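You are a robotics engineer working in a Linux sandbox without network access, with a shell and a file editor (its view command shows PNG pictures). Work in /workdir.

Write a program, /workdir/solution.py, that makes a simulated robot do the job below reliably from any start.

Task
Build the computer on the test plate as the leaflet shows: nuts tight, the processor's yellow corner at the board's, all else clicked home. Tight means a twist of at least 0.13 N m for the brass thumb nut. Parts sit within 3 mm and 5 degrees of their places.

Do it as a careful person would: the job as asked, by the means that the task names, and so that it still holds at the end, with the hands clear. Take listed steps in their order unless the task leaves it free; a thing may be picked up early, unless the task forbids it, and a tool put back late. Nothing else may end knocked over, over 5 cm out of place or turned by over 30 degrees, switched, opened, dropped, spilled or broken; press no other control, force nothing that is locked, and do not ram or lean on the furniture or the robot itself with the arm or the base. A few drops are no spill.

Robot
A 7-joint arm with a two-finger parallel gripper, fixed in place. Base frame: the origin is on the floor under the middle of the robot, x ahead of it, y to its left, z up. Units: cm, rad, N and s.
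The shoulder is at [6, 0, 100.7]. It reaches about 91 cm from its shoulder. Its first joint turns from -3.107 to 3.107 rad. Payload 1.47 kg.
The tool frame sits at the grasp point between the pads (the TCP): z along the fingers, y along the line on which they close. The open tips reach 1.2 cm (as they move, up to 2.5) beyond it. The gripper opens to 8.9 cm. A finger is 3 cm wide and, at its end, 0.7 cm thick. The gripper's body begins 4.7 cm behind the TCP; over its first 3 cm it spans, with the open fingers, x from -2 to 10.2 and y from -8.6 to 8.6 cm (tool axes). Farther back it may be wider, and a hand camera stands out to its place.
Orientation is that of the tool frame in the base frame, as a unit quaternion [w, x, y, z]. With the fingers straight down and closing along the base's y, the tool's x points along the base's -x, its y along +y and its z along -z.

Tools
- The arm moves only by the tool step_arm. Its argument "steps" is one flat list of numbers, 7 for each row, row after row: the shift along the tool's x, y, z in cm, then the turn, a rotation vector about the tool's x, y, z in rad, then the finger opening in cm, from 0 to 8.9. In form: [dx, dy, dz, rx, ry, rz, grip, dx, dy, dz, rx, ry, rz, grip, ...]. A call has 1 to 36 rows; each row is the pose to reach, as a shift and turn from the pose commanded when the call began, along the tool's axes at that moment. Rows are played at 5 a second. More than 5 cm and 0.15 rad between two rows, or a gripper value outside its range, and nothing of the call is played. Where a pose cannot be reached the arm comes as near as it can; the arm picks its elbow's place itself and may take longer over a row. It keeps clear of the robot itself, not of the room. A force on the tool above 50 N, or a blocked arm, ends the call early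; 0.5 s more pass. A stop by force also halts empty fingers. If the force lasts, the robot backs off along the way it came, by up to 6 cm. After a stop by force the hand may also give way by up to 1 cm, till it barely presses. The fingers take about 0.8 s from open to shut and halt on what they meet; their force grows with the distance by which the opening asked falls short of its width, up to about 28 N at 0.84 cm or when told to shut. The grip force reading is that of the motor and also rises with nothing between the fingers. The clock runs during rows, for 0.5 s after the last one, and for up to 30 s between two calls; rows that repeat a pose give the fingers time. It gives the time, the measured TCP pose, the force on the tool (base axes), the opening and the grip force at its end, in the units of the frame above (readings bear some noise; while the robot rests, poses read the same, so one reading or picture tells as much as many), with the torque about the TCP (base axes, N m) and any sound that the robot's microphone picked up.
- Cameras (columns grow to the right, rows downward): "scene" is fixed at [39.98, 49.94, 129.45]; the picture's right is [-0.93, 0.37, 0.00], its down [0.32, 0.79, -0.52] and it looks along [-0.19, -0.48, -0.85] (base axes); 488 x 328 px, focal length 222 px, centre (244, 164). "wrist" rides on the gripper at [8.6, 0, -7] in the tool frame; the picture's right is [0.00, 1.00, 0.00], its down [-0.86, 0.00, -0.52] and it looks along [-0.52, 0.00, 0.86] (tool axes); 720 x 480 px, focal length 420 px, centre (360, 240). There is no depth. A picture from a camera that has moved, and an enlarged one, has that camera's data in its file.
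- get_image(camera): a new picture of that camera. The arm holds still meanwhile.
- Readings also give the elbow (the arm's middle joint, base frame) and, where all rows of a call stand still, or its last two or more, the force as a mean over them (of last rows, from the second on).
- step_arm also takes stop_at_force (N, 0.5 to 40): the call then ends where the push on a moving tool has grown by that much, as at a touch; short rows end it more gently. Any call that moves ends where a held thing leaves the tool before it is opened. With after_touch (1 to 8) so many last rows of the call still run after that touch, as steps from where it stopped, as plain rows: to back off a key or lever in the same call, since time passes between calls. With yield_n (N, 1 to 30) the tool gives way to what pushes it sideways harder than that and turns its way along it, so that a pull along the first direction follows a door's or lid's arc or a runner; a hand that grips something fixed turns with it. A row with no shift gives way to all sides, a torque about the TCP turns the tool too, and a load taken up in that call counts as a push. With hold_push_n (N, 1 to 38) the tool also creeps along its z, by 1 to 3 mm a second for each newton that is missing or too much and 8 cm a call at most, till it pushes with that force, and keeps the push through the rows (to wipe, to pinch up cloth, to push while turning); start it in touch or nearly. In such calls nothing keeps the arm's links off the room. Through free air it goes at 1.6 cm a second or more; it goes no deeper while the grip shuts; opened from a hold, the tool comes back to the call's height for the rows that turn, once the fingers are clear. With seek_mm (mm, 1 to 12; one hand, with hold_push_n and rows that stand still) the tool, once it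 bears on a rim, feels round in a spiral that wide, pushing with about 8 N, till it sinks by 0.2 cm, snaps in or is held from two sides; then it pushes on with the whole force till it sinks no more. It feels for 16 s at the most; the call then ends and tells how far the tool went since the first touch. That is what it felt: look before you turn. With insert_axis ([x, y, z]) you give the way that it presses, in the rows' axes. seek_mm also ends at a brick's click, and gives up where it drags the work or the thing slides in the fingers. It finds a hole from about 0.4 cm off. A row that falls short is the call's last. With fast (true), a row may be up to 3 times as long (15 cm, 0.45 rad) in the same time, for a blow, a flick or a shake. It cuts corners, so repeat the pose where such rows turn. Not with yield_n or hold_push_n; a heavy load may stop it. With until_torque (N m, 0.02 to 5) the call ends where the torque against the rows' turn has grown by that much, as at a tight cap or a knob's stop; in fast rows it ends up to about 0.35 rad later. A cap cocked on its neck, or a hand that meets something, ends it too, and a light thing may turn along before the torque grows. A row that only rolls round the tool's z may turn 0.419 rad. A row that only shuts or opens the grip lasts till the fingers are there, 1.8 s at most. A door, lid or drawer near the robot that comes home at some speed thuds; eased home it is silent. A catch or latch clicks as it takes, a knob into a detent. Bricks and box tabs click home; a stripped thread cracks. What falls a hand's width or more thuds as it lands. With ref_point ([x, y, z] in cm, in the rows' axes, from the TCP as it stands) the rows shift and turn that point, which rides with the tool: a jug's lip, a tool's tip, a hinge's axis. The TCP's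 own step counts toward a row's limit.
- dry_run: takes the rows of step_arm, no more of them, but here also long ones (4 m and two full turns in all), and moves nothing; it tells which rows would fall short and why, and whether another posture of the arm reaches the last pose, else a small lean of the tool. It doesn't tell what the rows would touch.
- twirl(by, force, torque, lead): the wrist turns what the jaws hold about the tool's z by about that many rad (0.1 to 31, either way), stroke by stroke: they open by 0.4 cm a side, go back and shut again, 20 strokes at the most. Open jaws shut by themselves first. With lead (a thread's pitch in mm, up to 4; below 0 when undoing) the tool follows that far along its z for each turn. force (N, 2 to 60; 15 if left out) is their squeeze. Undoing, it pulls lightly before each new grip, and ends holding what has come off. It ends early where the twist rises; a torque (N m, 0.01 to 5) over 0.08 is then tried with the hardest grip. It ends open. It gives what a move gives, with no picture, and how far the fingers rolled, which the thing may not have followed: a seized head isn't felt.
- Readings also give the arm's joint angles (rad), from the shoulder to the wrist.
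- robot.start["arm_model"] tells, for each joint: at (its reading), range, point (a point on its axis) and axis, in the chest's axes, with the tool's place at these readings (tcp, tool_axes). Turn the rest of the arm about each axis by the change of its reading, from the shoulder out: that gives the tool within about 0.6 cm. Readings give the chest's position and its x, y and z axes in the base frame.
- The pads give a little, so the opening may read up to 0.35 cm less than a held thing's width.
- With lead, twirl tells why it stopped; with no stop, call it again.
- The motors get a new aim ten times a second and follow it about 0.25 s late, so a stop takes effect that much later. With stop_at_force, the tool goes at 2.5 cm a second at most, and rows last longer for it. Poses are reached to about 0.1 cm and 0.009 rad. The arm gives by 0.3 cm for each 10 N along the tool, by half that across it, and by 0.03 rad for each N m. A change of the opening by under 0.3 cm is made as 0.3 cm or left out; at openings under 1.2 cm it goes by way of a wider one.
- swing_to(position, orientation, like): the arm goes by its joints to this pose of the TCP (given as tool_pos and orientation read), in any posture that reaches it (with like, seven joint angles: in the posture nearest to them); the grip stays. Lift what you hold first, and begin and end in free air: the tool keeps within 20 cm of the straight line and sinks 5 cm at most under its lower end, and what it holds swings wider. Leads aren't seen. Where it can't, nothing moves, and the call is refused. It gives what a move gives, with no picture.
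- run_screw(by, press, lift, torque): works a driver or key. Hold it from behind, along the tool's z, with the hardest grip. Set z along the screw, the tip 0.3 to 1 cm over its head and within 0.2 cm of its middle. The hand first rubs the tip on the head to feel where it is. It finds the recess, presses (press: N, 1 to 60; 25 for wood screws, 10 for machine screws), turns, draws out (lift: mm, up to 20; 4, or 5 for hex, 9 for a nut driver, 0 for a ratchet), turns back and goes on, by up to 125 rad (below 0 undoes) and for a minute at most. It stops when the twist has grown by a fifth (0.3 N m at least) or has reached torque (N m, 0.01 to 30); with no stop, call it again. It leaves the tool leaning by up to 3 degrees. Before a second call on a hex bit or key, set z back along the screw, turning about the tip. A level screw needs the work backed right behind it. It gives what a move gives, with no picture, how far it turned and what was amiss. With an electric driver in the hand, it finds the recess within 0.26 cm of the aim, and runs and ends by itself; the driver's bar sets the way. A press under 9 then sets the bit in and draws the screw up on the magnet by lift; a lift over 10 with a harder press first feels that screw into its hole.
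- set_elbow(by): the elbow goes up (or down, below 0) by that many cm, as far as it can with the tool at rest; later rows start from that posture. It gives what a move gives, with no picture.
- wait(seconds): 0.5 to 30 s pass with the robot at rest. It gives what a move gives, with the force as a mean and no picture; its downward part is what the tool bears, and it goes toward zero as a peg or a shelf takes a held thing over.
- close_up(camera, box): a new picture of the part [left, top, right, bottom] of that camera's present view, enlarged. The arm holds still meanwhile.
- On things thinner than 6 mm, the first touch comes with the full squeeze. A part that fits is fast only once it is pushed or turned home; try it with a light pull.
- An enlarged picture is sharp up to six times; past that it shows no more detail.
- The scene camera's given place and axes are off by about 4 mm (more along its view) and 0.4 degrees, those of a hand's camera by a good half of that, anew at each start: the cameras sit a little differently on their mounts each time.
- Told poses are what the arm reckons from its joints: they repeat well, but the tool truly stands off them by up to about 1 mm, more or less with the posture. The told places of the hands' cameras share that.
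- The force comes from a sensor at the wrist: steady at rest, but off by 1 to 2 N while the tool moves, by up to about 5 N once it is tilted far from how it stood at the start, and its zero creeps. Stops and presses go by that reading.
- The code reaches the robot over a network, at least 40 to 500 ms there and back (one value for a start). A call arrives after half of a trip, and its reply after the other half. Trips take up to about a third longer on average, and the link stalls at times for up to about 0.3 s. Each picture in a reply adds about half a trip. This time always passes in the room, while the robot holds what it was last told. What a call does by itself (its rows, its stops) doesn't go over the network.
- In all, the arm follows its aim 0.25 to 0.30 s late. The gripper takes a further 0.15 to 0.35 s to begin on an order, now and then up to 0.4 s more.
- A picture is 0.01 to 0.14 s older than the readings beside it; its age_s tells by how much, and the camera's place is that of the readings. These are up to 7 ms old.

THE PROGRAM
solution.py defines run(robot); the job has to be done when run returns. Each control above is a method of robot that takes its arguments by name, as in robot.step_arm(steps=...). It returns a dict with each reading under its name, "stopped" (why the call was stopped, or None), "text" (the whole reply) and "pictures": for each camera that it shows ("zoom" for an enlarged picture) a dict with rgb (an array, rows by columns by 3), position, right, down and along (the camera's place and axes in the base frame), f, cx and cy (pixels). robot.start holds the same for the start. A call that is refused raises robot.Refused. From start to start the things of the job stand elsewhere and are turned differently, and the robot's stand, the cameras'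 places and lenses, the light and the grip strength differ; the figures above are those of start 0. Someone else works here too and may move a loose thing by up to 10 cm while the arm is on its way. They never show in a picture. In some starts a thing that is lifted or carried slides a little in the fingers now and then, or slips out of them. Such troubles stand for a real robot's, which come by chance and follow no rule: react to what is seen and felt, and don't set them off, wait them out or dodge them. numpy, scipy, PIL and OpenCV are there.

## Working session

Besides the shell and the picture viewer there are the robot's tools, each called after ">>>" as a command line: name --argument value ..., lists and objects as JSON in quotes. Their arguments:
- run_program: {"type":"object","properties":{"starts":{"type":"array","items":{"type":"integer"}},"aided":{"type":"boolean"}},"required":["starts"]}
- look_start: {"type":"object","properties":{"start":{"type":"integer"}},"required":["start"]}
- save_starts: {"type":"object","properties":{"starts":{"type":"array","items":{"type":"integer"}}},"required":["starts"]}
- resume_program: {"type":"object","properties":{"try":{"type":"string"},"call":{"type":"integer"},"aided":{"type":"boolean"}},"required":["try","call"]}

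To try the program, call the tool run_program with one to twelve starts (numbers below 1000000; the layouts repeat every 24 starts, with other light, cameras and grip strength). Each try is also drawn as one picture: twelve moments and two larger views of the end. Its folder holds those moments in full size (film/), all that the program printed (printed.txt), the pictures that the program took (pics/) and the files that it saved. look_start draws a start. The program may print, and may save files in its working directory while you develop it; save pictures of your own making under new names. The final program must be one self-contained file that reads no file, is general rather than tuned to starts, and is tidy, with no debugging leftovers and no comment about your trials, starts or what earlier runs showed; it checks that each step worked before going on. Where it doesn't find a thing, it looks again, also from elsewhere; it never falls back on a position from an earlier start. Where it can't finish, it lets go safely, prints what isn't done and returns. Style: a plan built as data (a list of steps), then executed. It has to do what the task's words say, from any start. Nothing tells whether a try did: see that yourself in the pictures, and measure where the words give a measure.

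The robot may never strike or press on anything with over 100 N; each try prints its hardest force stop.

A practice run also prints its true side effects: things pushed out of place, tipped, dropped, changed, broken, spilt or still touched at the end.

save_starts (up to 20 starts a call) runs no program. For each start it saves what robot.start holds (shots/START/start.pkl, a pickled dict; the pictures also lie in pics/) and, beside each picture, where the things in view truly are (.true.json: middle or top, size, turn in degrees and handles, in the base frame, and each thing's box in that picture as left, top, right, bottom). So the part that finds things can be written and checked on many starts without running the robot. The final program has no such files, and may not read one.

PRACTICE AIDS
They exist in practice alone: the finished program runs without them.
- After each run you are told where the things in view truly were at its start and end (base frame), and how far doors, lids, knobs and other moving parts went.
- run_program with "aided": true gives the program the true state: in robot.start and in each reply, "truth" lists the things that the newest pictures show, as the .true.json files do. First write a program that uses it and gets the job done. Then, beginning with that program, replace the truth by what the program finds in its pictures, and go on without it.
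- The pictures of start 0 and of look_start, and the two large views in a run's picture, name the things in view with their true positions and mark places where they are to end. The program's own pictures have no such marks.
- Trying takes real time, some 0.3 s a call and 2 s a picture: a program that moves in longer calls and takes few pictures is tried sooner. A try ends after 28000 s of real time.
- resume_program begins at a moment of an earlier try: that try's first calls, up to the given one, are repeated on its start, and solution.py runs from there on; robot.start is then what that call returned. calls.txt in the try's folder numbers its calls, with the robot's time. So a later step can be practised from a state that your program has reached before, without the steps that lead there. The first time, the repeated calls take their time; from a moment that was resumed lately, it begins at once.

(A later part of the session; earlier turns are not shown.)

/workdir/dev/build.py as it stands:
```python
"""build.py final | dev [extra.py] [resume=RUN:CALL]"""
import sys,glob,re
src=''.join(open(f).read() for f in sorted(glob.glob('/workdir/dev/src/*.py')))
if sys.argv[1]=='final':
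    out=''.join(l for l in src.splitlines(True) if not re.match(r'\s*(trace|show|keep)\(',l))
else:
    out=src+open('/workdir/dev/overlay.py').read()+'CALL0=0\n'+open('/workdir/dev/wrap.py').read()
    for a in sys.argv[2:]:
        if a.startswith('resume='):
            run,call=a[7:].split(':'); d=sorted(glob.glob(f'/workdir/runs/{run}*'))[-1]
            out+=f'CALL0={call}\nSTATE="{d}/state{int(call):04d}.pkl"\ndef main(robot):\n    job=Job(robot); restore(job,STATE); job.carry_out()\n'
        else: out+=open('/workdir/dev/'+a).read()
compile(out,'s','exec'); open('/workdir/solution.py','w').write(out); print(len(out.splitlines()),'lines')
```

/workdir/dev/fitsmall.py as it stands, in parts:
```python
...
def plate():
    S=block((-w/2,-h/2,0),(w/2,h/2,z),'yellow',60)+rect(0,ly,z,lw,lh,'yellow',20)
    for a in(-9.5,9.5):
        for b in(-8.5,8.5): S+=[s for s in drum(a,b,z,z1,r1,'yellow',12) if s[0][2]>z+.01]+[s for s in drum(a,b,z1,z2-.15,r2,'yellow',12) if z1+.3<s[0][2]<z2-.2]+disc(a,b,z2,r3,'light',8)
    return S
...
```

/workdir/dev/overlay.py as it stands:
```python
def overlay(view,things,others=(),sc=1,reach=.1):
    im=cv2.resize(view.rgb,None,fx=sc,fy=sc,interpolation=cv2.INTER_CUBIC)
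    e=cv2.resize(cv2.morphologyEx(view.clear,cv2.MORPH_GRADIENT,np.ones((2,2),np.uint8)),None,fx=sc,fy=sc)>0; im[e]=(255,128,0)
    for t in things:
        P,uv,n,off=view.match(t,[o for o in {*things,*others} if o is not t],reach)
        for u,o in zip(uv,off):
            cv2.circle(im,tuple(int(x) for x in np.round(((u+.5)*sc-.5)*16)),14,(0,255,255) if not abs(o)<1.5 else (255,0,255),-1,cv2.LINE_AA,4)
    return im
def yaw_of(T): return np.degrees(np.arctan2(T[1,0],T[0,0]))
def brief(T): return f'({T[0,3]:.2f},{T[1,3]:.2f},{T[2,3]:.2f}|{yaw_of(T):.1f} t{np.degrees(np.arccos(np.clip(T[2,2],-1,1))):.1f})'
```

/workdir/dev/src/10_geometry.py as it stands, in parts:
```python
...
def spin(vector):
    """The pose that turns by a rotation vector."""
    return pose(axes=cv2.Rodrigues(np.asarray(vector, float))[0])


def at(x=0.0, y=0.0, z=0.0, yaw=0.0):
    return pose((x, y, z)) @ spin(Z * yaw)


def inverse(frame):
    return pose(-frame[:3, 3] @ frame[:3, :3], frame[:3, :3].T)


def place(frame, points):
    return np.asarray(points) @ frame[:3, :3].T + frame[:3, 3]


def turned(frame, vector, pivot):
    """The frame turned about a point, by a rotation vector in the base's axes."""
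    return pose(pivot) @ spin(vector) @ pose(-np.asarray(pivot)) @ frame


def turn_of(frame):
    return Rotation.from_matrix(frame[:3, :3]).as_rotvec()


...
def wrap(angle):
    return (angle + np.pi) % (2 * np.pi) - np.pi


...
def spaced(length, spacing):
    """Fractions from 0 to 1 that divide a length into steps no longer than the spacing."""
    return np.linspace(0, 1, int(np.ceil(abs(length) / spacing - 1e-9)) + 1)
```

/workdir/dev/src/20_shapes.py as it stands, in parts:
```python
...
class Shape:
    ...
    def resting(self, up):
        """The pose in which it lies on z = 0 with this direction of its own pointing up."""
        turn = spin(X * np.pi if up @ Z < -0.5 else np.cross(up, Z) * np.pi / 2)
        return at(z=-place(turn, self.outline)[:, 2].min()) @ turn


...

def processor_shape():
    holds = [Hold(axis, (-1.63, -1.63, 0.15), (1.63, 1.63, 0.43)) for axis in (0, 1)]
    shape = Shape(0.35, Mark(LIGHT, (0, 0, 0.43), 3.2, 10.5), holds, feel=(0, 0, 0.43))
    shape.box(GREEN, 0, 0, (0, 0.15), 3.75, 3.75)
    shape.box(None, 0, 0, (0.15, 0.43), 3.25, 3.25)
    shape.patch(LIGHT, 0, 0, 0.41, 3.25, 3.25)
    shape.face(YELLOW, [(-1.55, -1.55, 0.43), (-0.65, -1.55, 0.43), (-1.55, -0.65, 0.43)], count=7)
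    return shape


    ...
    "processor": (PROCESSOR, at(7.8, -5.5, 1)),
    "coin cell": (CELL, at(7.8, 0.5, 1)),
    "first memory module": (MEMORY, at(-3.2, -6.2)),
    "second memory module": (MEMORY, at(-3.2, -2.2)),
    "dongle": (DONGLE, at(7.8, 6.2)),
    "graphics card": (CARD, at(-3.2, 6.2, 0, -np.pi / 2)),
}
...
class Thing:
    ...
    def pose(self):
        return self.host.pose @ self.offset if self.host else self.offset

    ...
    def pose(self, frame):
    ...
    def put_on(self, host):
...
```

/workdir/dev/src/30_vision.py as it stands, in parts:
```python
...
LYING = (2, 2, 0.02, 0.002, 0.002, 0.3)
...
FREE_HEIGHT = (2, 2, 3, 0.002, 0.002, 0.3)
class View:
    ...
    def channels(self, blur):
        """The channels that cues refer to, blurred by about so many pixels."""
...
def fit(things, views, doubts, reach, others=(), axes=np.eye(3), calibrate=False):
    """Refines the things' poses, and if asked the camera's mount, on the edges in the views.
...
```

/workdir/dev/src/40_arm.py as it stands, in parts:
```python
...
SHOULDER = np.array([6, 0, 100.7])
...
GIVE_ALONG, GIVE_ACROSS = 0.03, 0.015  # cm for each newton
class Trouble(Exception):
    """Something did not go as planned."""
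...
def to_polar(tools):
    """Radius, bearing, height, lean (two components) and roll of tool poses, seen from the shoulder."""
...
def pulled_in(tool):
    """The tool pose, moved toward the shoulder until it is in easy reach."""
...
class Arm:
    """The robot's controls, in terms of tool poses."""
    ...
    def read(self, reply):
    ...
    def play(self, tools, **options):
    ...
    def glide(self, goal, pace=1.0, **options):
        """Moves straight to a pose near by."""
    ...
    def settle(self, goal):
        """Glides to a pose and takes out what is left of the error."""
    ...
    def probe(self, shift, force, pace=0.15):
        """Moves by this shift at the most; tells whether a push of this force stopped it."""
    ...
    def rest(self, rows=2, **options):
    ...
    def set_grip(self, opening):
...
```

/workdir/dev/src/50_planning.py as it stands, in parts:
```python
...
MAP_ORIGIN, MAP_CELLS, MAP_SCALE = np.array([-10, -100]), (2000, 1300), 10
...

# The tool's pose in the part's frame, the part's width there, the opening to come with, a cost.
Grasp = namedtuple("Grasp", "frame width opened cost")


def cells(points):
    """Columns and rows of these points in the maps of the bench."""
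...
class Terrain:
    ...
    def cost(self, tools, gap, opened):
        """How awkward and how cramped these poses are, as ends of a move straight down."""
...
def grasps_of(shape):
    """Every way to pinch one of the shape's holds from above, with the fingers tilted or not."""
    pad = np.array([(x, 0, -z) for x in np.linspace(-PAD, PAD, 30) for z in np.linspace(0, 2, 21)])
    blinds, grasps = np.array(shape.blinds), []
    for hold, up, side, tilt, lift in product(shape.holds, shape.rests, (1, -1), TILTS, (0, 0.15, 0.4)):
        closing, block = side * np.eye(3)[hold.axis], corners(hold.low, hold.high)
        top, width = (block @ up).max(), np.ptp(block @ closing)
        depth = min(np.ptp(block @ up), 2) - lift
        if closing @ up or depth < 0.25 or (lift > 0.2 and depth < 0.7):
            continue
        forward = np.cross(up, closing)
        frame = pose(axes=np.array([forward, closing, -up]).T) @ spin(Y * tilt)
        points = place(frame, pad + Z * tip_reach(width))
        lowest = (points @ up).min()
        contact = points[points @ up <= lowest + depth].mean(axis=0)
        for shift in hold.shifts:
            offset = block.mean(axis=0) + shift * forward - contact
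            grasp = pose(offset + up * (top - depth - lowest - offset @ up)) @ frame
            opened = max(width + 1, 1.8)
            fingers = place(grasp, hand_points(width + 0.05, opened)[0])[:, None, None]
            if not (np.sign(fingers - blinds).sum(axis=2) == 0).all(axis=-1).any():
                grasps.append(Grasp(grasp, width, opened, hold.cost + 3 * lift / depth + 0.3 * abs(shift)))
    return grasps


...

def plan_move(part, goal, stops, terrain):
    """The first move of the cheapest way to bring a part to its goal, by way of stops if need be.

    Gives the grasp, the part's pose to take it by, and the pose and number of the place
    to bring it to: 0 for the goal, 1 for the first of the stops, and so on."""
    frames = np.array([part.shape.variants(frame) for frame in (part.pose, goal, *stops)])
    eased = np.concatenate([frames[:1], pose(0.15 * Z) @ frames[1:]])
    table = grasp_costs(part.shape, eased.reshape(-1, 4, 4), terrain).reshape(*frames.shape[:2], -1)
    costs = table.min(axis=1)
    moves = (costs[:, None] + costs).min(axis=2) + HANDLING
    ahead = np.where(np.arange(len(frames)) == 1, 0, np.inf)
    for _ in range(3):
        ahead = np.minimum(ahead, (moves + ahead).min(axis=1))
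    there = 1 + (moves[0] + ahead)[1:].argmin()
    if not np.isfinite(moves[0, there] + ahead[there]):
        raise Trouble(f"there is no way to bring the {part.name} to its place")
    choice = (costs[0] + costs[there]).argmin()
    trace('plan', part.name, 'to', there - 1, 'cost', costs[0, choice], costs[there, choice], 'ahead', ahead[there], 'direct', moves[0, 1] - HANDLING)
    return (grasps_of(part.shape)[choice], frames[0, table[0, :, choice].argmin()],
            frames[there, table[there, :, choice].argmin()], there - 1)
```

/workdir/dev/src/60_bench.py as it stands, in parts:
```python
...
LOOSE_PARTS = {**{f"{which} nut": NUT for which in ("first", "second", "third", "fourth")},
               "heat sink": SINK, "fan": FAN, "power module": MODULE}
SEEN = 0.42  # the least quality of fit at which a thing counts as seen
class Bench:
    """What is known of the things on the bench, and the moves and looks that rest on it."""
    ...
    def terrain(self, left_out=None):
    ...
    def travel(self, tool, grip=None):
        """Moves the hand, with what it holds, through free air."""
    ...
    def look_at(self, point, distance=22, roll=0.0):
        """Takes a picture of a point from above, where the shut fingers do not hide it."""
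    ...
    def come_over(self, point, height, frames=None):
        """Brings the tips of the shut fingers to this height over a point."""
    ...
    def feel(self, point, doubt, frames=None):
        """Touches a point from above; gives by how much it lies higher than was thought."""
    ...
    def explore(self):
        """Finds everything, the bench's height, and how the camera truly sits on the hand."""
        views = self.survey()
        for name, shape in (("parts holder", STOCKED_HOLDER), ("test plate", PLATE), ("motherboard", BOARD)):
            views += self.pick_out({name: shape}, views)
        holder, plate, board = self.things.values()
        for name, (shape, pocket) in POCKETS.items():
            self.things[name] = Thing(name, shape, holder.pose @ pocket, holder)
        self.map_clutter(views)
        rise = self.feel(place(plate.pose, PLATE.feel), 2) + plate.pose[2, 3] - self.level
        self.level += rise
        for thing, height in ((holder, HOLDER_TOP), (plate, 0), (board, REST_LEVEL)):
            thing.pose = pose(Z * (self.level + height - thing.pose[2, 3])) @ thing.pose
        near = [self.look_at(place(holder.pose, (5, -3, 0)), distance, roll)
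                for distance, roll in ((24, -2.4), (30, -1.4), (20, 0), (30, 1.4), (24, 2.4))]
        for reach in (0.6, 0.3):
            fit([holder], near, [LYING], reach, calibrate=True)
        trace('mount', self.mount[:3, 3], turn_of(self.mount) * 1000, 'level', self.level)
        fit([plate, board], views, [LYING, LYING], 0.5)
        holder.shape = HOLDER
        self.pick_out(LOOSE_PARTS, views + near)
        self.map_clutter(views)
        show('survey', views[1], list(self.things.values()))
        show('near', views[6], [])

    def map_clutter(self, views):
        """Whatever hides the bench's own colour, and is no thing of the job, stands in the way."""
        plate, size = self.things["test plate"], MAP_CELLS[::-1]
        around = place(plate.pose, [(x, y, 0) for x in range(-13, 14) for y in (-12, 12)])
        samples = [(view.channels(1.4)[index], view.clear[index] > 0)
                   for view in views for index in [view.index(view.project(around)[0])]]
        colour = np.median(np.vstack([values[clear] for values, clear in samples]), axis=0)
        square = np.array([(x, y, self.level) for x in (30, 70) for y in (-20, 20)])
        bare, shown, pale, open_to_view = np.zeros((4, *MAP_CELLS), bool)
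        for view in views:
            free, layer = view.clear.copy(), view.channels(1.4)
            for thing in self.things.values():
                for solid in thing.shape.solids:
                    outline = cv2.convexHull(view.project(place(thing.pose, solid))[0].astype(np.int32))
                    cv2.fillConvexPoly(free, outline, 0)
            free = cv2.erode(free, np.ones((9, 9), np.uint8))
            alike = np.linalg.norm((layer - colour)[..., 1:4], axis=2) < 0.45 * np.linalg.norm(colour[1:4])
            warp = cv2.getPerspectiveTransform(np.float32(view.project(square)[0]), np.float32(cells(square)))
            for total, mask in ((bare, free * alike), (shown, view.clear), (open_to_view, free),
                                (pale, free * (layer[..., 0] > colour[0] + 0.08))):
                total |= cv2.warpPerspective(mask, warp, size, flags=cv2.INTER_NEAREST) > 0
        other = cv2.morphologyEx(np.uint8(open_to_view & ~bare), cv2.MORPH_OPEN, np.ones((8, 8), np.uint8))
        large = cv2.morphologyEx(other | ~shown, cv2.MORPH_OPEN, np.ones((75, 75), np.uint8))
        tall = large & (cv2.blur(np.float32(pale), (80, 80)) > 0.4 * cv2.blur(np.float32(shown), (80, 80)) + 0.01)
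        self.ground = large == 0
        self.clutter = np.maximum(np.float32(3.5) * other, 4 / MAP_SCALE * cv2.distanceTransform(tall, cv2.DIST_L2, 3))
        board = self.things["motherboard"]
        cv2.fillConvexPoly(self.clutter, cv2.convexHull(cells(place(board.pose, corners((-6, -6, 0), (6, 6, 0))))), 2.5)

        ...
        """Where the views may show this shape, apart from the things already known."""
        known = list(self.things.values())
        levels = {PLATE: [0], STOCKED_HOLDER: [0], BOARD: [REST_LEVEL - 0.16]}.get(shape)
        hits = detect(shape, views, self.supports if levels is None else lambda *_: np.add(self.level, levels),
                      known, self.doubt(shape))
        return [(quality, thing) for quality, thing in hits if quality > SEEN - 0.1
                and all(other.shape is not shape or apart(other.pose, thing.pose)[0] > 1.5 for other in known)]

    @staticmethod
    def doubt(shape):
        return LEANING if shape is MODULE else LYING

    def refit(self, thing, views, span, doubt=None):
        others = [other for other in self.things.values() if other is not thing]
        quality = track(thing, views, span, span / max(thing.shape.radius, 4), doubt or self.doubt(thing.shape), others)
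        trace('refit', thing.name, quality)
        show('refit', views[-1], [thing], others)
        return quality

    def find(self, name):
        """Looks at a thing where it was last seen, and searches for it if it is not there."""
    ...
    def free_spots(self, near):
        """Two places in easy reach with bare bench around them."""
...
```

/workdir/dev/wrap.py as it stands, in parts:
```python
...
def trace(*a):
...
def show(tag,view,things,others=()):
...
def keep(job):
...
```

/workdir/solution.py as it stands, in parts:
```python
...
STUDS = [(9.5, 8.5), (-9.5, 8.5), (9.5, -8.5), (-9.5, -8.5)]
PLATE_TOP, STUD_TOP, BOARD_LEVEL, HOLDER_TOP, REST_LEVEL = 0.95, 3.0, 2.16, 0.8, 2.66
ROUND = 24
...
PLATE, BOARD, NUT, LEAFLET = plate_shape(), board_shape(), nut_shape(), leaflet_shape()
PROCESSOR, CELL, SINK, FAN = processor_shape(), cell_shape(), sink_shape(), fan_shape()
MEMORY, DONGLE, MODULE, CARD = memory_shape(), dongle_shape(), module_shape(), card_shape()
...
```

View /workdir/view/a.png

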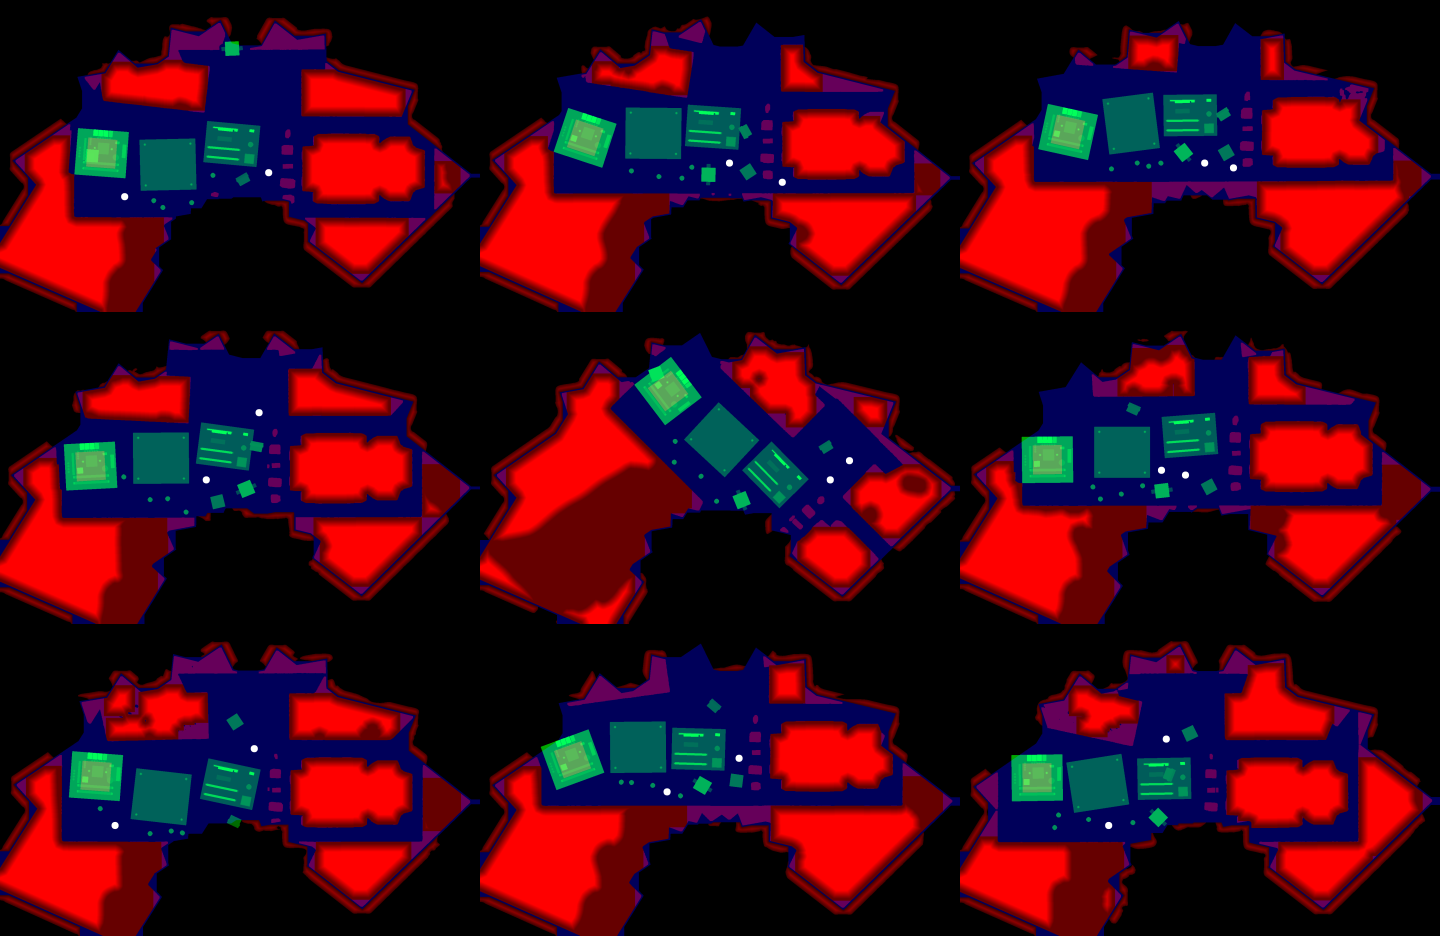

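```bash
cd /workdir/dev; python3 - <<'EOF'
p='src/60_bench.py'; s=open(p).read()
s=s.replace("free, layer = view.clear.copy(), view.channels(1.4)","free, layer = np.ones_like(view.clear), view.channels(1.4)")
s=s.replace("free = cv2.erode(free, np.ones((9, 9), np.uint8))","free = view.clear * cv2.erode(free, np.ones((9, 9), np.uint8))")
s=s.replace("""        tall = large & (cv2.blur(np.float32(pale), (80, 80)) > 0.4 * cv2.blur(np.float32(shown), (80, 80)) + 0.01)
""","""        tall = large & (cv2.blur(np.float32(pale | ~shown), (80, 80)) > 0.4)
        cv2.circle(tall, cells(SHOULDER).tolist(), 62 * MAP_SCALE, 0, -1)
""")
open(p,'w').write(s)
p='src/50_planning.py'; s=open(p).read()
s=s.replace('''def plan_move(part, goal, stops, terrain):''','''def strokes(table):
    """From the costs of grasps all round a nut: the cost and the angle of the best clockwise stroke from each."""
    worst = np.maximum.accumulate([np.roll(table, steps, axis=0) for steps in range(ROUND - 3)])
    costs = worst[1:] + 24 / np.arange(1, len(worst))[:, None, None]
    return costs.min(axis=0), (costs.argmin(axis=0) + 1) * 2 * np.pi / ROUND


def plan_move(part, goal, stops, terrain):''')
s=s.replace('''    costs = table.min(axis=1)
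''','''    angles = np.zeros(table.shape)
    if part.shape is NUT:
        table[1], angles[1] = strokes(table[1])
    costs = table.min(axis=1)
''')
s=s.replace('''    return (grasps_of(part.shape)[choice], frames[0, table[0, :, choice].argmin()],
            frames[there, table[there, :, choice].argmin()], there - 1)
''','''    source, target = table[[0, there], :, choice].argmin(axis=1)
    return Move(grasps_of(part.shape)[choice], frames[0, source], frames[there, target], there == 1,
                angles[there, target, choice])
''')
s=s.replace('''by way of stops if need be.

    Gives the grasp, the part's pose to take it by, and the pose and number of the place
    to bring it to: 0 for the goal, 1 for the first of the stops, and so on."""''','''by way of stops if need be."""''')
s=s.replace('''Grasp = namedtuple("Grasp", "frame width opened cost")
''','''Grasp = namedtuple("Grasp", "frame width opened cost")
# A grasp, the part's poses before and after, whether that is its goal, and how far it can be turned there.
Move = namedtuple("Move", "grasp source target final stroke")
''')
open(p,'w').write(s)
EOF
cat > src/70_job.py <<'EOF'

# ------------------------------------------------------------------ the job

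# A part, what it goes on, its seat there, how far above the seat it can first touch, and how it is fixed.
Step = namedtuple("Step", "part host seat rim fasten")

NEAR = (2, 2, 0.1, 0.003, 0.003, 0.3)            # doubt about a host right under the camera
HELD = (0.15, 0.03, 0.04, 0.005, 0.015, 0.005)   # doubt about a part in the fingers, in the tool's axes
THREAD, PITCH, TIGHT = 0.49, 0.07, 0.16          # a nut's travel, its travel per turn, its twist in N m
PUSH = 33                                        # newtons that any part needs at most to click home


class Job:
    def __init__(self, robot):
        self.arm = Arm(robot)
        self.bench = Bench(self.arm)
        self.done = []

    def carry_out(self):
        try:
            if not self.bench.things:
                self.bench.explore()
                keep(self)
            for step in PLAN[len(self.done):]:
                self.attempt(step)
                self.done.append(step.part)
                keep(self)
        except Trouble as trouble:
            trace('GAVE UP', trouble)
            print(f"Stopped: {trouble}. Not done:", ", ".join(step.part for step in PLAN[len(self.done):]))
        self.bench.look_at(self.bench.things["motherboard"].centre, 32)
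        show('end', self.bench.view(), list(self.bench.things.values()))

    def attempt(self, step):
        for _ in range(1):
            self.install(step)

    def install(self, step):
        bench = self.bench
        for _ in range(4):
            if step.part == "motherboard":
                bench.find(step.host)
            part, host = bench.find(step.part), bench.things[step.host]
            goal = host.pose @ step.seat
            move = plan_move(part, goal, self.stops(part, goal), bench.terrain(part))
            trace('move', to_polar(move.source @ move.grasp.frame), to_polar(move.target @ move.grasp.frame), move.grasp.width, move.final, move.stroke)
            self.take(part, move)
            if move.final or part.shape is BOARD:
                seat = inverse(host.pose) @ move.target
                self.line_up(part, host, seat, step.rim)
                step.fasten(self, part, host, seat, move)
            else:
                self.set_down(part, move)
            if move.final:
                return
        raise Trouble(f"the {step.part} could not be brought to its place")

    def stops(self, part, goal):
        """Poses in which a part can be left for a while."""
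        if part.shape is BOARD:
            return [goal @ at(yaw=np.pi)]
        if part.shape in (MEMORY, DONGLE, CARD, CELL):
            return []
        return [pose(spot) @ at(yaw=yaw) @ part.shape.resting(up)
                for spot in self.bench.free_spots(part.centre) for up in part.shape.rests
                for yaw in np.arange(0, 2 * np.pi / (part.shape.symmetry if up @ Z else 1) - 0.01, np.pi / 6)]

    def take(self, part, move):
        arm, bench, grasp = self.arm, self.bench, move.grasp
        part.pose = move.source
        tool = part.pose @ grasp.frame
        if part.pose[2, 2] > 0.99:
            part.pose = pose(Z * bench.feel(place(part.pose, part.shape.feel), 0.5, [pose(axes=tool[:3, :3])])) @ part.pose
        bench.travel(pulled_in(tool @ pose(-5 * Z)), grasp.opened)
        arm.rest(1)
        if bench.refit(part, [bench.view()], 0.6, LYING) < SEEN:
            raise Trouble(f"the {part.name} is no longer where it was")
        tool = part.pose @ grasp.frame
        clear = self.depth(grasp) + 0.4
        bench.travel(pose(clear * Z) @ tool)
        arm.settle(pose(clear * Z) @ tool)
        if arm.probe((tool - arm.pose)[:3, 3] + 0.15 * Z, 4, pace=0.3):
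            raise Trouble(f"the fingers met something on their way round the {part.name}")
        arm.settle(tool)
        arm.set_grip(0)
        trace('grip', arm.gap, grasp.width, (tool - arm.pose)[:3, 3], arm.force)
        if not -0.4 < arm.gap - grasp.width < 0.2:
            raise Trouble(f"the {part.name} is not between the fingers as it should be")
        miss = inverse(arm.pose) @ tool
        part.host, part.offset = arm, pose(miss[:3, 3] * (1, 0, 1)) @ spin(turn_of(miss) * Y) @ inverse(grasp.frame)
        if arm.probe(1.3 * Z, 12, pace=0.3):
            raise Trouble(f"the {part.name} does not come up")

    @staticmethod
    def depth(grasp):
        return grasp.depth

    def line_up(self, part, host, seat, rim):
        """Brings the held part just over its seat, going by pictures that show both."""
        arm, bench, gripped = self.arm, self.bench, part.offset

        def hovering(height):
            return pose((rim + height) * Z) @ host.pose @ seat @ inverse(part.offset)

        bench.travel(pulled_in(hovering(2)))
        arm.rest(1)
        for height in (0.6, 0.15):
            view = bench.view()
            trace('told', (view.tool - arm.pose)[:3, 3], turn_of(inverse(arm.pose) @ view.tool) * 1000)
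            part.offset = gripped
            share = fit([part], [view], [HELD], 0.3, axes=arm.pose[:3, :3])[0]
            trace('held', part.name, share, place(part.offset, part.shape.mark.centre) - place(gripped, part.shape.mark.centre), turn_of(part.offset @ inverse(gripped)) * 1000, arm.gap)
            if part.shape is not BOARD and bench.refit(host.host or host, [view], 1, NEAR) < SEEN:
                raise Trouble(f"the {host.name} is no longer where it was")
            show('hover', view, [part, host], list(bench.things.values()))
            arm.settle(hovering(height))
            trace('settled', (arm.pose - hovering(height))[:3, 3])

    def height(self, part, host, seat):
        return (inverse(host.pose @ seat) @ part.pose)[2, 3]

    def lower(self, part, host, seat):
        """Lowers the held part till it touches; gives how far above its seat that is."""
        touched = self.arm.probe(-(self.height(part, host, seat) + 0.4) * Z, 3, pace=0.1)
        self.arm.rest()
        trace('lowered', touched, (inverse(host.pose @ seat) @ part.pose)[:3, 3], self.arm.force)
        if not touched:
            raise Trouble(f"the {part.name} touched nothing")
        return self.height(part, host, seat)

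    def release(self, part, host, grasp):
        self.arm.set_grip(grasp.opened)
        part.put_on(host)
        self.arm.glide(pose((grasp.depth + 0.6) * Z) @ self.arm.pose, 0.6)

    def set_down(self, part, move):
        arm = self.arm
        self.bench.travel(pose(1.5 * Z) @ move.target @ inverse(part.offset))
        arm.settle(pose(0.6 * Z) @ move.target @ inverse(part.offset))
        arm.probe(-1.2 * Z, 3, pace=0.1)
        self.release(part, None, move.grasp)

    def check_seat(self, part, host, seat, tolerance=0.2):
        """Looks whether the part sits in its place."""
        arm, bench = self.arm, self.bench
        bench.travel(pulled_in(arm.pose @ pose(-4 * Z)), max(arm.grip, 5))
        arm.rest(1)
        view = bench.view()
        bench.refit(host.host or host, [view], 0.6, NEAR)
        part.pose = host.pose @ seat
        quality = bench.refit(part, [view], 0.4, LYING)
        miss = inverse(seat) @ part.offset
        trace('seated', part.name, quality, miss[:3, 3], turn_of(miss))

    def lay_board(self, board, plate, seat, move):
        self.lower(board, plate, seat)
        self.release(board, None, move.grasp)
        board.pose = plate.pose @ seat
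        views = [self.bench.look_at(board.centre, 30, roll) for roll in (-0.8, 0.8)]
        self.bench.refit(board, views, 1, FREE_HEIGHT)
        self.bench.refit(plate, views, 1)
        miss = inverse(plate.pose @ seat) @ board.pose
        trace('board', miss[:3, 3], turn_of(miss))
        if np.linalg.norm(miss[:3, 3]) > 0.25:
            raise Trouble("the motherboard is not down on the studs")
        if move.final:
            plate.put_on(board)

    def lay_in(self, part, host, seat, move):
        self.lower(part, host, seat)
        self.release(part, host, move.grasp)
        self.check_seat(part, host, seat)

    def press_in(self, part, host, seat, move):
        self.lower(part, host, seat)
        self.release(part, host, move.grasp)
        self.press(part, host, seat)
        self.check_seat(part, host, seat)

    def bear_down(self, travel):
        """Pushes straight down, allowing for the way the arm gives."""
        arm = self.arm
        axis = arm.pose[:3, 2]
        give = GIVE_ACROSS * Z + (GIVE_ALONG - GIVE_ACROSS) * axis * axis[2]
        arm.probe(-travel * Z - 1.3 * PUSH * give, PUSH, pace=0.12)
        trace('pushed', arm.stopped, arm.force, arm.snaps)
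        self.ease_off()

    def ease_off(self):
        arm = self.arm
        arm.rest()
        if np.linalg.norm(arm.force) > 5:
            axis = arm.pose[:3, 2]
            give = GIVE_ACROSS * arm.force + (GIVE_ALONG - GIVE_ACROSS) * axis * (axis @ arm.force)
            arm.glide(pose(0.85 * give) @ arm.pose, 0.3)
            trace('eased', arm.force)

    def press(self, part, host, seat):
        self.bench.come_over(place(host.pose @ seat, part.shape.feel), part.pose[2, 3] - (host.pose @ seat)[2, 3] + 0.6)
        self.arm.probe(-2 * Z, 3)
        self.bear_down(0.3)
        self.arm.glide(pose(1.5 * Z) @ self.arm.pose)

    def push_in(self, part, host, seat, move):
        arm, snaps = self.arm, self.arm.snaps
        self.bear_down(max(self.lower(part, host, seat), 0))
        trace('after push', (inverse(host.pose @ seat) @ part.pose)[:3, 3])
        if arm.snaps == snaps:
            arm.rest(8, hold_push_n=PUSH, seek_mm=3, insert_axis=(-arm.pose[2, :3]).tolist())
            self.ease_off()
            trace('after seek', (inverse(host.pose @ seat) @ part.pose)[:3, 3], arm.snaps - snaps)
        self.release(part, host, move.grasp)
        if arm.snaps == snaps:
            self.press(part, host, seat)
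        self.check_seat(part, host, seat)

    def screw_on(self, nut, plate, seat, move):
        arm = self.arm
        if self.lower(nut, plate, seat) > THREAD + 0.18:
            arm.rest(8, hold_push_n=6, seek_mm=3, insert_axis=(-arm.pose[2, :3]).tolist())
            trace('after seek', (inverse(plate.pose @ seat) @ nut.pose)[:3, 3], arm.force)
            self.ease_off()
        if not -0.25 < self.height(nut, plate, seat) - THREAD < 0.2:
            raise Trouble(f"the {nut.name} did not slip onto its stud")
        start, axis, total, stalls = arm.pose, nut.pose[:3, 3], 0, 0
        nut.put_on(plate)
        while stalls < 2:
            if total > 3 * np.pi * THREAD / PITCH:
                raise Trouble(f"the {nut.name} turns without getting tight")
            arm.set_grip(0)
            before = arm.force
            angle = self.turn(axis, -move.stroke, 0.08 if total < 7 else 0, until_torque=TIGHT)
            stalls = stalls + 1 if arm.stopped else 0
            total -= angle
            trace('stroke', angle, total, bool(arm.stopped), 'twist', (arm.torque + np.cross(arm.pose[:3, 3] - axis, arm.force) / 100)[2], before, arm.force, arm.gap)
            arm.set_grip(move.grasp.opened)
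            if stalls < 2:
                self.turn(axis, -angle, 0)
                arm.settle(pose(-min(total * PITCH / (2 * np.pi), THREAD) * Z) @ start)
        self.release(nut, plate, move.grasp)
        self.check_seat(nut, plate, seat)

    def turn(self, axis, angle, push, **options):
        """Turns the hand about an upright axis, following the thread down; gives the angle reached."""
        arm = self.arm
        start, upright = arm.pose, arm.pose[2, 2] < -0.9995
        angles = angle * spaced(angle, 0.4 if upright else 0.14)[1:]
        tools = [pose((min(a, 0) * PITCH / (2 * np.pi) - push) * Z) @ turned(start, a * Z, axis) for a in angles]
        arm.play(tools, fast=bool(upright), **options)
        return angle / 2 + wrap(np.arctan2(*(arm.pose @ inverse(start))[1::-1, 0]) - angle / 2)


PLAN = [
    Step("motherboard", "test plate", at(z=BOARD_LEVEL), 1.0, Job.lay_board),
    *[Step(name, "test plate", at(x, y, BOARD_LEVEL), STUD_TOP - BOARD_LEVEL, Job.screw_on)
      for name, (x, y) in zip(LOOSE_PARTS, STUDS)],
    Step("processor", "motherboard", at(0.5, 2, 0.36), 0.2, Job.lay_in),
    Step("coin cell", "motherboard", at(6, -1.3, 0.4), 0.2, Job.press_in),
    Step("heat sink", "motherboard", at(0.5, 2, 0.8), 0.95, Job.push_in),
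    Step("fan", "motherboard", at(0.5, 2, 3.4), 0.45, Job.push_in),
    Step("second memory module", "motherboard", at(0, -4.3, 0.22), 0.95, Job.push_in),
    Step("first memory module", "motherboard", at(0, -6.8, 0.22), 0.95, Job.push_in),
    Step("dongle", "motherboard", at(6.2, 4.8, 0.42), 0.95, Job.push_in),
    Step("power module", "motherboard", at(9.2, 1.5, 0.2), 0.95, Job.push_in),
    Step("graphics card", "motherboard", at(-7.2, 1.2, 0.22), 0.55, Job.push_in),
]


def run(robot):
    Job(robot).carry_out()
EOF
python3 - <<'EOF'
p='/workdir/dev/src/50_planning.py'; s=open(p).read()
s=s.replace('''# The tool's pose in the part's frame, the part's width there, the opening to come with, a cost.
Grasp = namedtuple("Grasp", "frame width opened cost")''','''# The tool's pose in the part's frame, the part's width there, the opening to come with,
# how far down the part the fingers reach, and a cost.
Grasp = namedtuple("Grasp", "frame width opened depth cost")''')
s=s.replace("Grasp(grasp, width, opened, hold.cost","Grasp(grasp, width, opened, depth, hold.cost")
open(p,'w').write(s)
p='/workdir/dev/src/70_job.py'; s=open(p).read()
s=s.replace('''    @staticmethod
    def depth(grasp):
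        return grasp.depth

''','').replace("self.depth(grasp)","grasp.depth")
open(p,'w').write(s)
EOF
python3 build.py dev
```

```text
1521 lines
```

>>> run_program --starts '[10,0,5]' --aided true

```text
start 10: the program ran to its end; ended at 575 s after 348 calls; force stops 0; side effects: mb nut2 is still touched; picture: runs/019_start10/film.png
truly, at the start (base frame, cm): test plate middle [51.3, 30.0, 75.5], turned -89.0 degrees; motherboard middle [56.0, 57.6, 78.1], turned -94.0 degrees; processor middle [53.8, -3.9, 76.0], turned -95.0 degrees; brass thumb nut middle [36.3, 35.9, 75.0], turned -144.0 degrees; brass thumb nut middle [33.5, 32.0, 75.0], turned -98.0 degrees; brass thumb nut middle [35.5, 20.1, 75.0], turned -39.0 degrees; brass thumb nut middle [46.9, 11.2, 75.0], turned 87.0 degrees; coin cell middle [59.7, -4.4, 76.0], turned -95.0 degrees; heat sink middle [36.5, 8.9, 75.5], turned 70.0 degrees; processor fan middle [35.6, -7.7, 74.7], turned -21.0 degrees; red memory module middle [54.0, 7.2, 76.4], turned -95.0 degrees; red memory module middle [58.0, 6.8, 76.4], turned -95.0 degrees; yellow power module middle [45.2, -1.4, 74.6], turned 29.0 degrees; purple licence dongle middle [65.4, -4.9, 76.9], turned -95.0 degrees; blue graphics card middle [66.0, 6.1, 77.7], turned 175.0 degrees; relay middle [37.1, -19.9, 75.1], turned -87.0 degrees
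truly, at the end (base frame, cm): test plate middle [51.3, 29.9, 75.5], turned -89.0 degrees; motherboard middle [51.2, 30.0, 77.6], turned -89.0 degrees; processor middle [53.8, -3.9, 76.0], turned -95.0 degrees; brass thumb nut middle [59.6, 39.6, 77.2], turned -50.0 degrees; brass thumb nut middle [60.0, 20.6, 77.2], turned -28.0 degrees; brass thumb nut middle [45.2, 26.0, 94.8], turned -41.0 degrees; brass thumb nut middle [46.9, 11.2, 75.0], turned 87.0 degrees; heat sink middle [36.5, 8.9, 75.5], turned 70.0 degrees; processor fan middle [35.6, -7.7, 74.7], turned -21.0 degrees; red memory module middle [54.0, 7.2, 76.4], turned -95.0 degrees; red memory module middle [58.0, 6.8, 76.4], turned -95.0 degrees; yellow power module middle [45.2, -1.4, 74.6], turned 29.0 degrees; blue graphics card middle [66.0, 6.1, 77.7], turned 175.0 degrees; parts holder middle [59.9, 3.4, 75.3], turned -95.0 degrees; board rest middle [56.0, 57.6, 75.2], turned -94.0 degrees; leaflet middle [84.7, 34.6, 87.3], turned -97.0 degrees
Stopped: the third nut did not slip onto its stud. Not done: third nut, fourth nut, processor, coin cell, heat sink, fan, second memory module, first memory module, dongle, power module, graphics card
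end 575.2

start 0: the program ran to its end; ended at 603 s after 307 calls; force stops 0; side effects: mb nut0 is still touched; picture: runs/019_start0/film.png
truly, at the start (base frame, cm): test plate middle [64.4, 27.6, 75.5], turned -91.0 degrees; motherboard middle [62.5, 56.0, 78.1], turned -108.0 degrees; processor middle [60.8, -4.6, 76.0], turned -94.0 degrees; brass thumb nut middle [46.4, 25.4, 75.0], turned -112.0 degrees; brass thumb nut middle [48.7, 36.8, 75.0], turned 104.0 degrees; brass thumb nut middle [45.7, 15.8, 75.0], turned 26.0 degrees; brass thumb nut middle [50.3, 11.6, 75.0], turned -136.0 degrees; coin cell middle [66.8, -5.0, 76.0], turned -94.0 degrees; heat sink middle [47.2, 4.8, 75.5], turned -1.0 degrees; processor fan middle [48.3, -11.8, 74.7], turned 123.0 degrees; red memory module middle [60.8, 6.4, 76.4], turned -94.0 degrees; red memory module middle [64.8, 6.1, 76.4], turned -94.0 degrees; yellow power module middle [65.1, -10.7, 74.9], turned -94.0 degrees; purple licence dongle middle [72.5, -5.4, 76.9], turned -94.0 degrees; blue graphics card middle [72.8, 5.6, 77.7], turned 176.0 degrees
truly, at the end (base frame, cm): test plate middle [52.7, 17.8, 84.8], turned -85.0 degrees; motherboard middle [51.6, 17.1, 86.5], turned -85.0 degrees; brass thumb nut middle [57.8, 24.6, 94.6], turned -97.0 degrees; brass thumb nut middle [59.6, 7.2, 87.2], turned 142.0 degrees; brass thumb nut middle [44.1, 15.5, 74.9], turned 92.0 degrees; heat sink middle [47.1, 4.1, 75.5], turned -3.0 degrees; processor fan middle [48.3, -11.8, 74.7], turned 123.0 degrees; red memory module middle [63.7, 3.7, 76.4], turned -86.0 degrees; blue graphics card middle [71.6, 4.3, 77.7], turned -176.0 degrees; parts holder middle [66.1, 0.7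, 75.3], turned -86.0 degrees; leaflet middle [91.5, 32.9, 87.3], turned -99.0 degrees; board rest middle [62.5, 56.0, 75.2], turned -108.0 degrees
Stopped: the second nut did not slip onto its stud. Not done: second nut, third nut, fourth nut, processor, coin cell, heat sink, fan, second memory module, first memory module, dongle, power module, graphics card
end 602.2

start 5: the program ran to its end; ended at 394 s after 232 calls; force stops 0; side effects: mb nut1 is still touched; picture: runs/019_start5/film.png
truly, at the start (base frame, cm): test plate middle [59.1, 27.2, 75.5], turned -97.0 degrees; motherboard middle [54.8, 54.6, 78.1], turned -110.0 degrees; processor middle [57.8, -7.3, 76.0], turned -87.0 degrees; brass thumb nut middle [44.7, 24.1, 75.0], turned -174.0 degrees; brass thumb nut middle [39.5, 28.9, 75.0], turned 104.0 degrees; brass thumb nut middle [38.4, 21.0, 75.0], turned 74.0 degrees; brass thumb nut middle [35.9, 14.4, 75.0], turned -137.0 degrees; coin cell middle [63.8, -7.0, 76.0], turned -87.0 degrees; heat sink middle [42.0, 12.2, 75.5], turned -94.0 degrees; processor fan middle [38.0, 2.0, 74.7], turned -1.0 degrees; red memory module middle [56.5, 3.6, 76.4], turned -87.0 degrees; red memory module middle [60.5, 3.8, 76.4], turned -87.0 degrees; yellow power module middle [45.8, -1.6, 74.6], turned 156.0 degrees; purple licence dongle middle [69.5, -6.7, 76.9], turned -87.0 degrees; blue graphics card middle [68.5, 4.2, 77.7], turned -177.0 degrees
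truly, at the end (base frame, cm): test plate middle [59.1, 27.2, 75.5], turned -97.0 degrees; motherboard middle [59.1, 27.3, 77.6], turned -96.0 degrees; processor middle [57.8, -7.3, 76.0], turned -87.0 degrees; brass thumb nut middle [52.5, 23.7, 95.0], turned 80.0 degrees; brass thumb nut middle [66.5, 16.8, 77.2], turned 170.0 degrees; heat sink middle [42.0, 12.2, 75.5], turned -94.0 degrees; processor fan middle [38.0, 2.0, 74.7], turned -1.0 degrees; red memory module middle [56.5, 3.6, 76.4], turned -87.0 degrees; red memory module middle [60.5, 3.8, 76.4], turned -87.0 degrees; yellow power module middle [45.8, -1.6, 74.6], turned 156.0 degrees; blue graphics card middle [68.5, 4.2, 77.7], turned -177.0 degrees; parts holder middle [62.9, 0.7, 75.3], turned -87.0 degrees; board rest middle [54.8, 54.6, 75.2], turned -110.0 degrees; leaflet middle [86.1, 36.2, 87.3], turned -82.0 degrees
truly, parts that move: spares box right front ear turns from 90 (shut) to 0 (open) degrees: -0 at the start, -0 to -0 on the way, -0 at the end; spares box inner wall turns from 90 (shut) to 0 (open) degrees: 0 at the start, 0 to 0 on the way, 0 at the end
Stopped: the arm did not get to where it was sent. Not done: second nut, third nut, fourth nut, processor, coin cell, heat sink, fan, second memory module, first memory module, dongle, power module, graphics card
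end 393.8
```

```bash
cd /workdir/runs/019_start10; cut -c1-190 log.txt | grep -v "see survey\|candidate" | head -90
```

```text
[35 63] feel -0.141
[53 94] mount [0.01 0.16 0.26] [0.46 1.15 0.33] level 73.859
[57 111] refit  0.548
[57 111]    see refit  (36.40,8.84,73.86|69.5 t0.0) 
[57 111] STATE 57 0
[61 134] refit test plate 0.850
[61 134]    see refit test plate (51.22,29.90,73.84|-88.6 t0.0)  true-est=[0.08 0.1  0.21] yaw=-89.0 tilt=0
[64 139] refit motherboard 0.864
[64 139]    see refit motherboard (55.89,57.52,76.53|-94.3 t0.0)  true-est=[0.11 0.08 0.17] yaw=-94.0 tilt=0
[64 139] plan motherboard to 0 cost 0.278 0.383 ahead 0.000 direct 0.661
[64 139] move [72.96  0.92 79.26  0.11 -0.18  0.58] [49.59  0.64 78.73  0.17 -0.12  0.95] 3.280 True 0.000
[71 148] feel 0.188
[74 151] refit motherboard 0.884
[74 151]    see refit motherboard (55.88,57.47,76.69|-94.4 t0.1)  true-est=[0.12 0.14 0.  ] yaw=-94.0 tilt=0
[83 161] grip 3.180 3.280 [-0.05 -0.03  0.03] [ 0.63 -0.15  0.5 ]
[87 169] told [-0.1  -0.06  0.03] [ 1.29 -0.92  2.9 ]
[87 169] held motherboard 0.648 [-0.08 -0.05  0.  ] [ 0.43 -7.12 -1.18] 3.180
[87 169]    see hover motherboard (51.10,29.89,79.02|-88.4 t0.5)  true-est=[-0.    0.1  -0.02] yaw=-89.0 tilt=0
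[87 169]    see hover test plate (51.22,29.90,73.84|-88.6 t0.0)  true-est=[0.08 0.1  0.21] yaw=-89.0 tilt=0
[90 172] settled [0.02 0.01 0.02]
[91 172] told [-0.11 -0.04 -0.01] [1.27 1.35 1.23]
[91 172] held motherboard 0.638 [-0.05 -0.06 -0.  ] [ 0.1  -8.07 -2.36] 3.180
[91 172]    see hover motherboard (51.22,29.91,77.61|-88.7 t0.2)  true-est=[ 0.07  0.09 -0.01] yaw=-89.0 tilt=0
[91 172]    see hover test plate (51.22,29.90,73.84|-88.6 t0.0)  true-est=[0.08 0.1  0.21] yaw=-89.0 tilt=0
[94 175] settled [-0.04  0.01 -0.09]
[96 177] lowered True [-0.02 -0.03  1.01] [ 1.16 -1.03 -3.6 ]
[104 190] refit motherboard 0.895
[104 190]    see refit motherboard (51.15,29.96,76.18|-88.6 t0.1)  true-est=[0.15 0.04 0.02] yaw=-89.0 tilt=0
[104 190] refit test plate 0.707
[104 190]    see refit test plate (51.21,29.87,73.80|-88.6 t0.1)  true-est=[0.09 0.13 0.25] yaw=-89.0 tilt=0
[104 190] board [-0.09 -0.05  0.21] [-0.  0. -0.]
[104 190] STATE 104 1
[108 195] refit first nut 0.795
[108 195]    see refit first nut (33.30,31.97,73.85|-4.8 t0.0)  true-est=[0.2  0.03 0.11] yaw=-98.0 tilt=0
[108 195] plan first nut to 0 cost 0.001 1.908 ahead 0.000 direct 1.909
[108 195] move [42.04  0.86 77.11  0.   -0.    0.1 ] [57.71  0.36 79.24 -0.   -0.    2.54] 1.860 True 4.974
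[115 205] feel 0.156
[118 207] refit first nut 0.864
[118 207]    see refit first nut (33.35,31.97,74.01|-120.5 t0.0)  true-est=[ 0.15  0.03 -0.05] yaw=-98.0 tilt=0
[127 218] grip 1.850 1.860 [ 0.   -0.02  0.08] [-0.15 -0.06  0.07]
[132 228] told [-0.09 -0.06 -0.02] [-0.92  2.21  0.19]
[132 228] held first nut 0.932 [ 0.17 -0.06  0.01] [ 1.16 -1.96 -0.  ] 1.850
[132 228] refit motherboard 0.653
[132 228]    see refit motherboard (51.23,29.95,76.15|-88.6 t0.1)  true-est=[0.07 0.05 0.05] yaw=-89.0 tilt=0
[132 228]    see hover first nut (59.80,20.47,78.80|-13.9 t0.4)  true-est=[0.1  0.03 0.06] yaw=8.0 tilt=0
[132 228]    see hover test plate (51.29,29.87,73.77|-88.6 t0.1)  true-est=[0.02 0.13 0.28] yaw=-89.0 tilt=0
[135 232] settled [0.02 0.03 0.03]
[136 232] told [-0.1  -0.06 -0.02] [-1.47  2.43  0.2 ]
[136 232] held first nut 0.953 [ 0.18 -0.06  0.01] [ 1.07 -0.29 -0.01] 1.850
[136 232] refit motherboard 0.644
[136 232]    see refit motherboard (51.23,29.95,76.15|-88.5 t0.1)  true-est=[0.07 0.05 0.05] yaw=-89.0 tilt=0
[136 232]    see hover first nut (60.03,20.63,77.40|-13.4 t0.3)  true-est=[0.07 0.08 0.06] yaw=9.0 tilt=1
[136 232]    see hover test plate (51.29,29.87,73.77|-88.5 t0.1)  true-est=[0.01 0.13 0.28] yaw=-89.0 tilt=0
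[139 235] settled [-0.01 -0.   -0.01]
[141 237] lowered True [-0.06 -0.01  0.67] [-0.15  0.05  0.3 ]
[142 244] after seek [-0.06 -0.01  0.65] [-1.07  0.14  5.95]
[144 248] stroke -4.978 4.978 False twist 0.006 [ 0.07 -0.24  0.34] [ 1.4 -1.4  2. ] 1.780
[151 260] stroke -4.984 9.963 False twist 0.001 [ 0.33 -0.64  0.51] [ 4.2 -0.8  0.9] 1.850
[158 273] stroke -4.972 14.934 False twist -0.003 [0.   0.03 0.31] [ 2.6 -1.1  0.1] 1.780
[165 286] stroke -4.975 19.909 False twist 0.005 [-0.02 -0.06  0.36] [ 1.5 -2.2  0.4] 1.850
[172 298] stroke -4.983 24.892 False twist 0.004 [-0.71 -1.13  0.42] [ 1.1 -4.6  0.3] 1.780
[179 311] stroke -4.976 29.868 False twist -0.011 [-0.12 -0.57  0.39] [-1.6 -3.3  0.3] 1.850
[186 324] stroke -4.976 34.844 False twist -0.024 [-0.6  -1.43  0.49] [ 1.5 -3.6  0.3] 1.780
[193 336] stroke -3.550 38.394 True twist -0.214 [ 0.02 -0.17  0.39] [-2.6 -1.2  0.5] 1.780
[200 345] stroke -0.038 38.433 True twist -0.132 [-0.78 -1.38  0.35] [-0.8 -1.   0.2] 1.780
[205 351] refit motherboard 0.610
[205 351]    see refit motherboard (51.19,29.90,76.16|-88.8 t0.2)  true-est=[0.01 0.1  0.04] yaw=-89.0 tilt=0
[205 351] refit first nut 0.822
[205 351]    see refit first nut (60.08,20.46,75.93|-14.3 t0.2)  true-est=[-0.08  0.14  0.23] yaw=-28.0 tilt=0
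[205 351] seated first nut 0.822 [ 0.14 -0.    0.  ] [-0.   -0.   -0.01]
[205 351] STATE 205 2
[209 359] refit second nut 0.801
[209 359]    see refit second nut (36.17,35.83,73.86|-0.5 t0.0)  true-est=[0.13 0.07 0.1 ] yaw=-144.0 tilt=0
[209 359] plan second nut to 0 cost 0.001 1.902 ahead 0.000 direct 1.903
[209 359] move [46.84  0.87 77.12  0.   -0.   -0.09] [66.52  0.64 79.23  0.   -0.    2.53] 1.860 True 4.974
[215 369] feel 0.162
[218 372] refit second nut 0.855
[218 372]    see refit second nut (36.17,35.83,74.02|-128.2 t0.0)  true-est=[ 0.13  0.07 -0.06] yaw=-144.0 tilt=0
[227 383] grip 1.780 1.860 [-0.06 -0.07  0.  ] [-0.06 -0.15  0.55]
[232 394] told [-0.09 -0.04 -0.04] [0.74 1.83 2.12]
[232 394] held second nut 0.976 [ 0.24 -0.03  0.03] [ 0.9  -5.54 -0.03] 1.780
[232 394] refit motherboard 0.673
[232 394]    see refit motherboard (51.18,29.93,76.15|-88.8 t0.2)  true-est=[0.02 0.08 0.05] yaw=-89.0 tilt=0
[232 394]    see hover second nut (59.28,39.45,78.77|1.0 t0.4)  true-est=[ 0.13  0.05 -0.01] yaw=-14.0 tilt=0
[232 394]    see hover test plate (51.23,29.85,73.77|-88.8 t0.1)  true-est=[0.07 0.06 0.28] yaw=-89.0 tilt=0
[235 397] settled [-0.05  0.02  0.01]
[236 397] told [-0.09 -0.04 -0.  ] [1.25 1.94 2.11]
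[236 397] held second nut 0.951 [ 0.22 -0.03  0.02] [ 0.93 -4.38 -0.03] 1.780
[236 397] refit motherboard 0.660
[236 397]    see refit motherboard (51.19,29.95,76.17|-88.8 t0.2)  true-est=[0.01 0.05 0.02] yaw=-89.0 tilt=0
```

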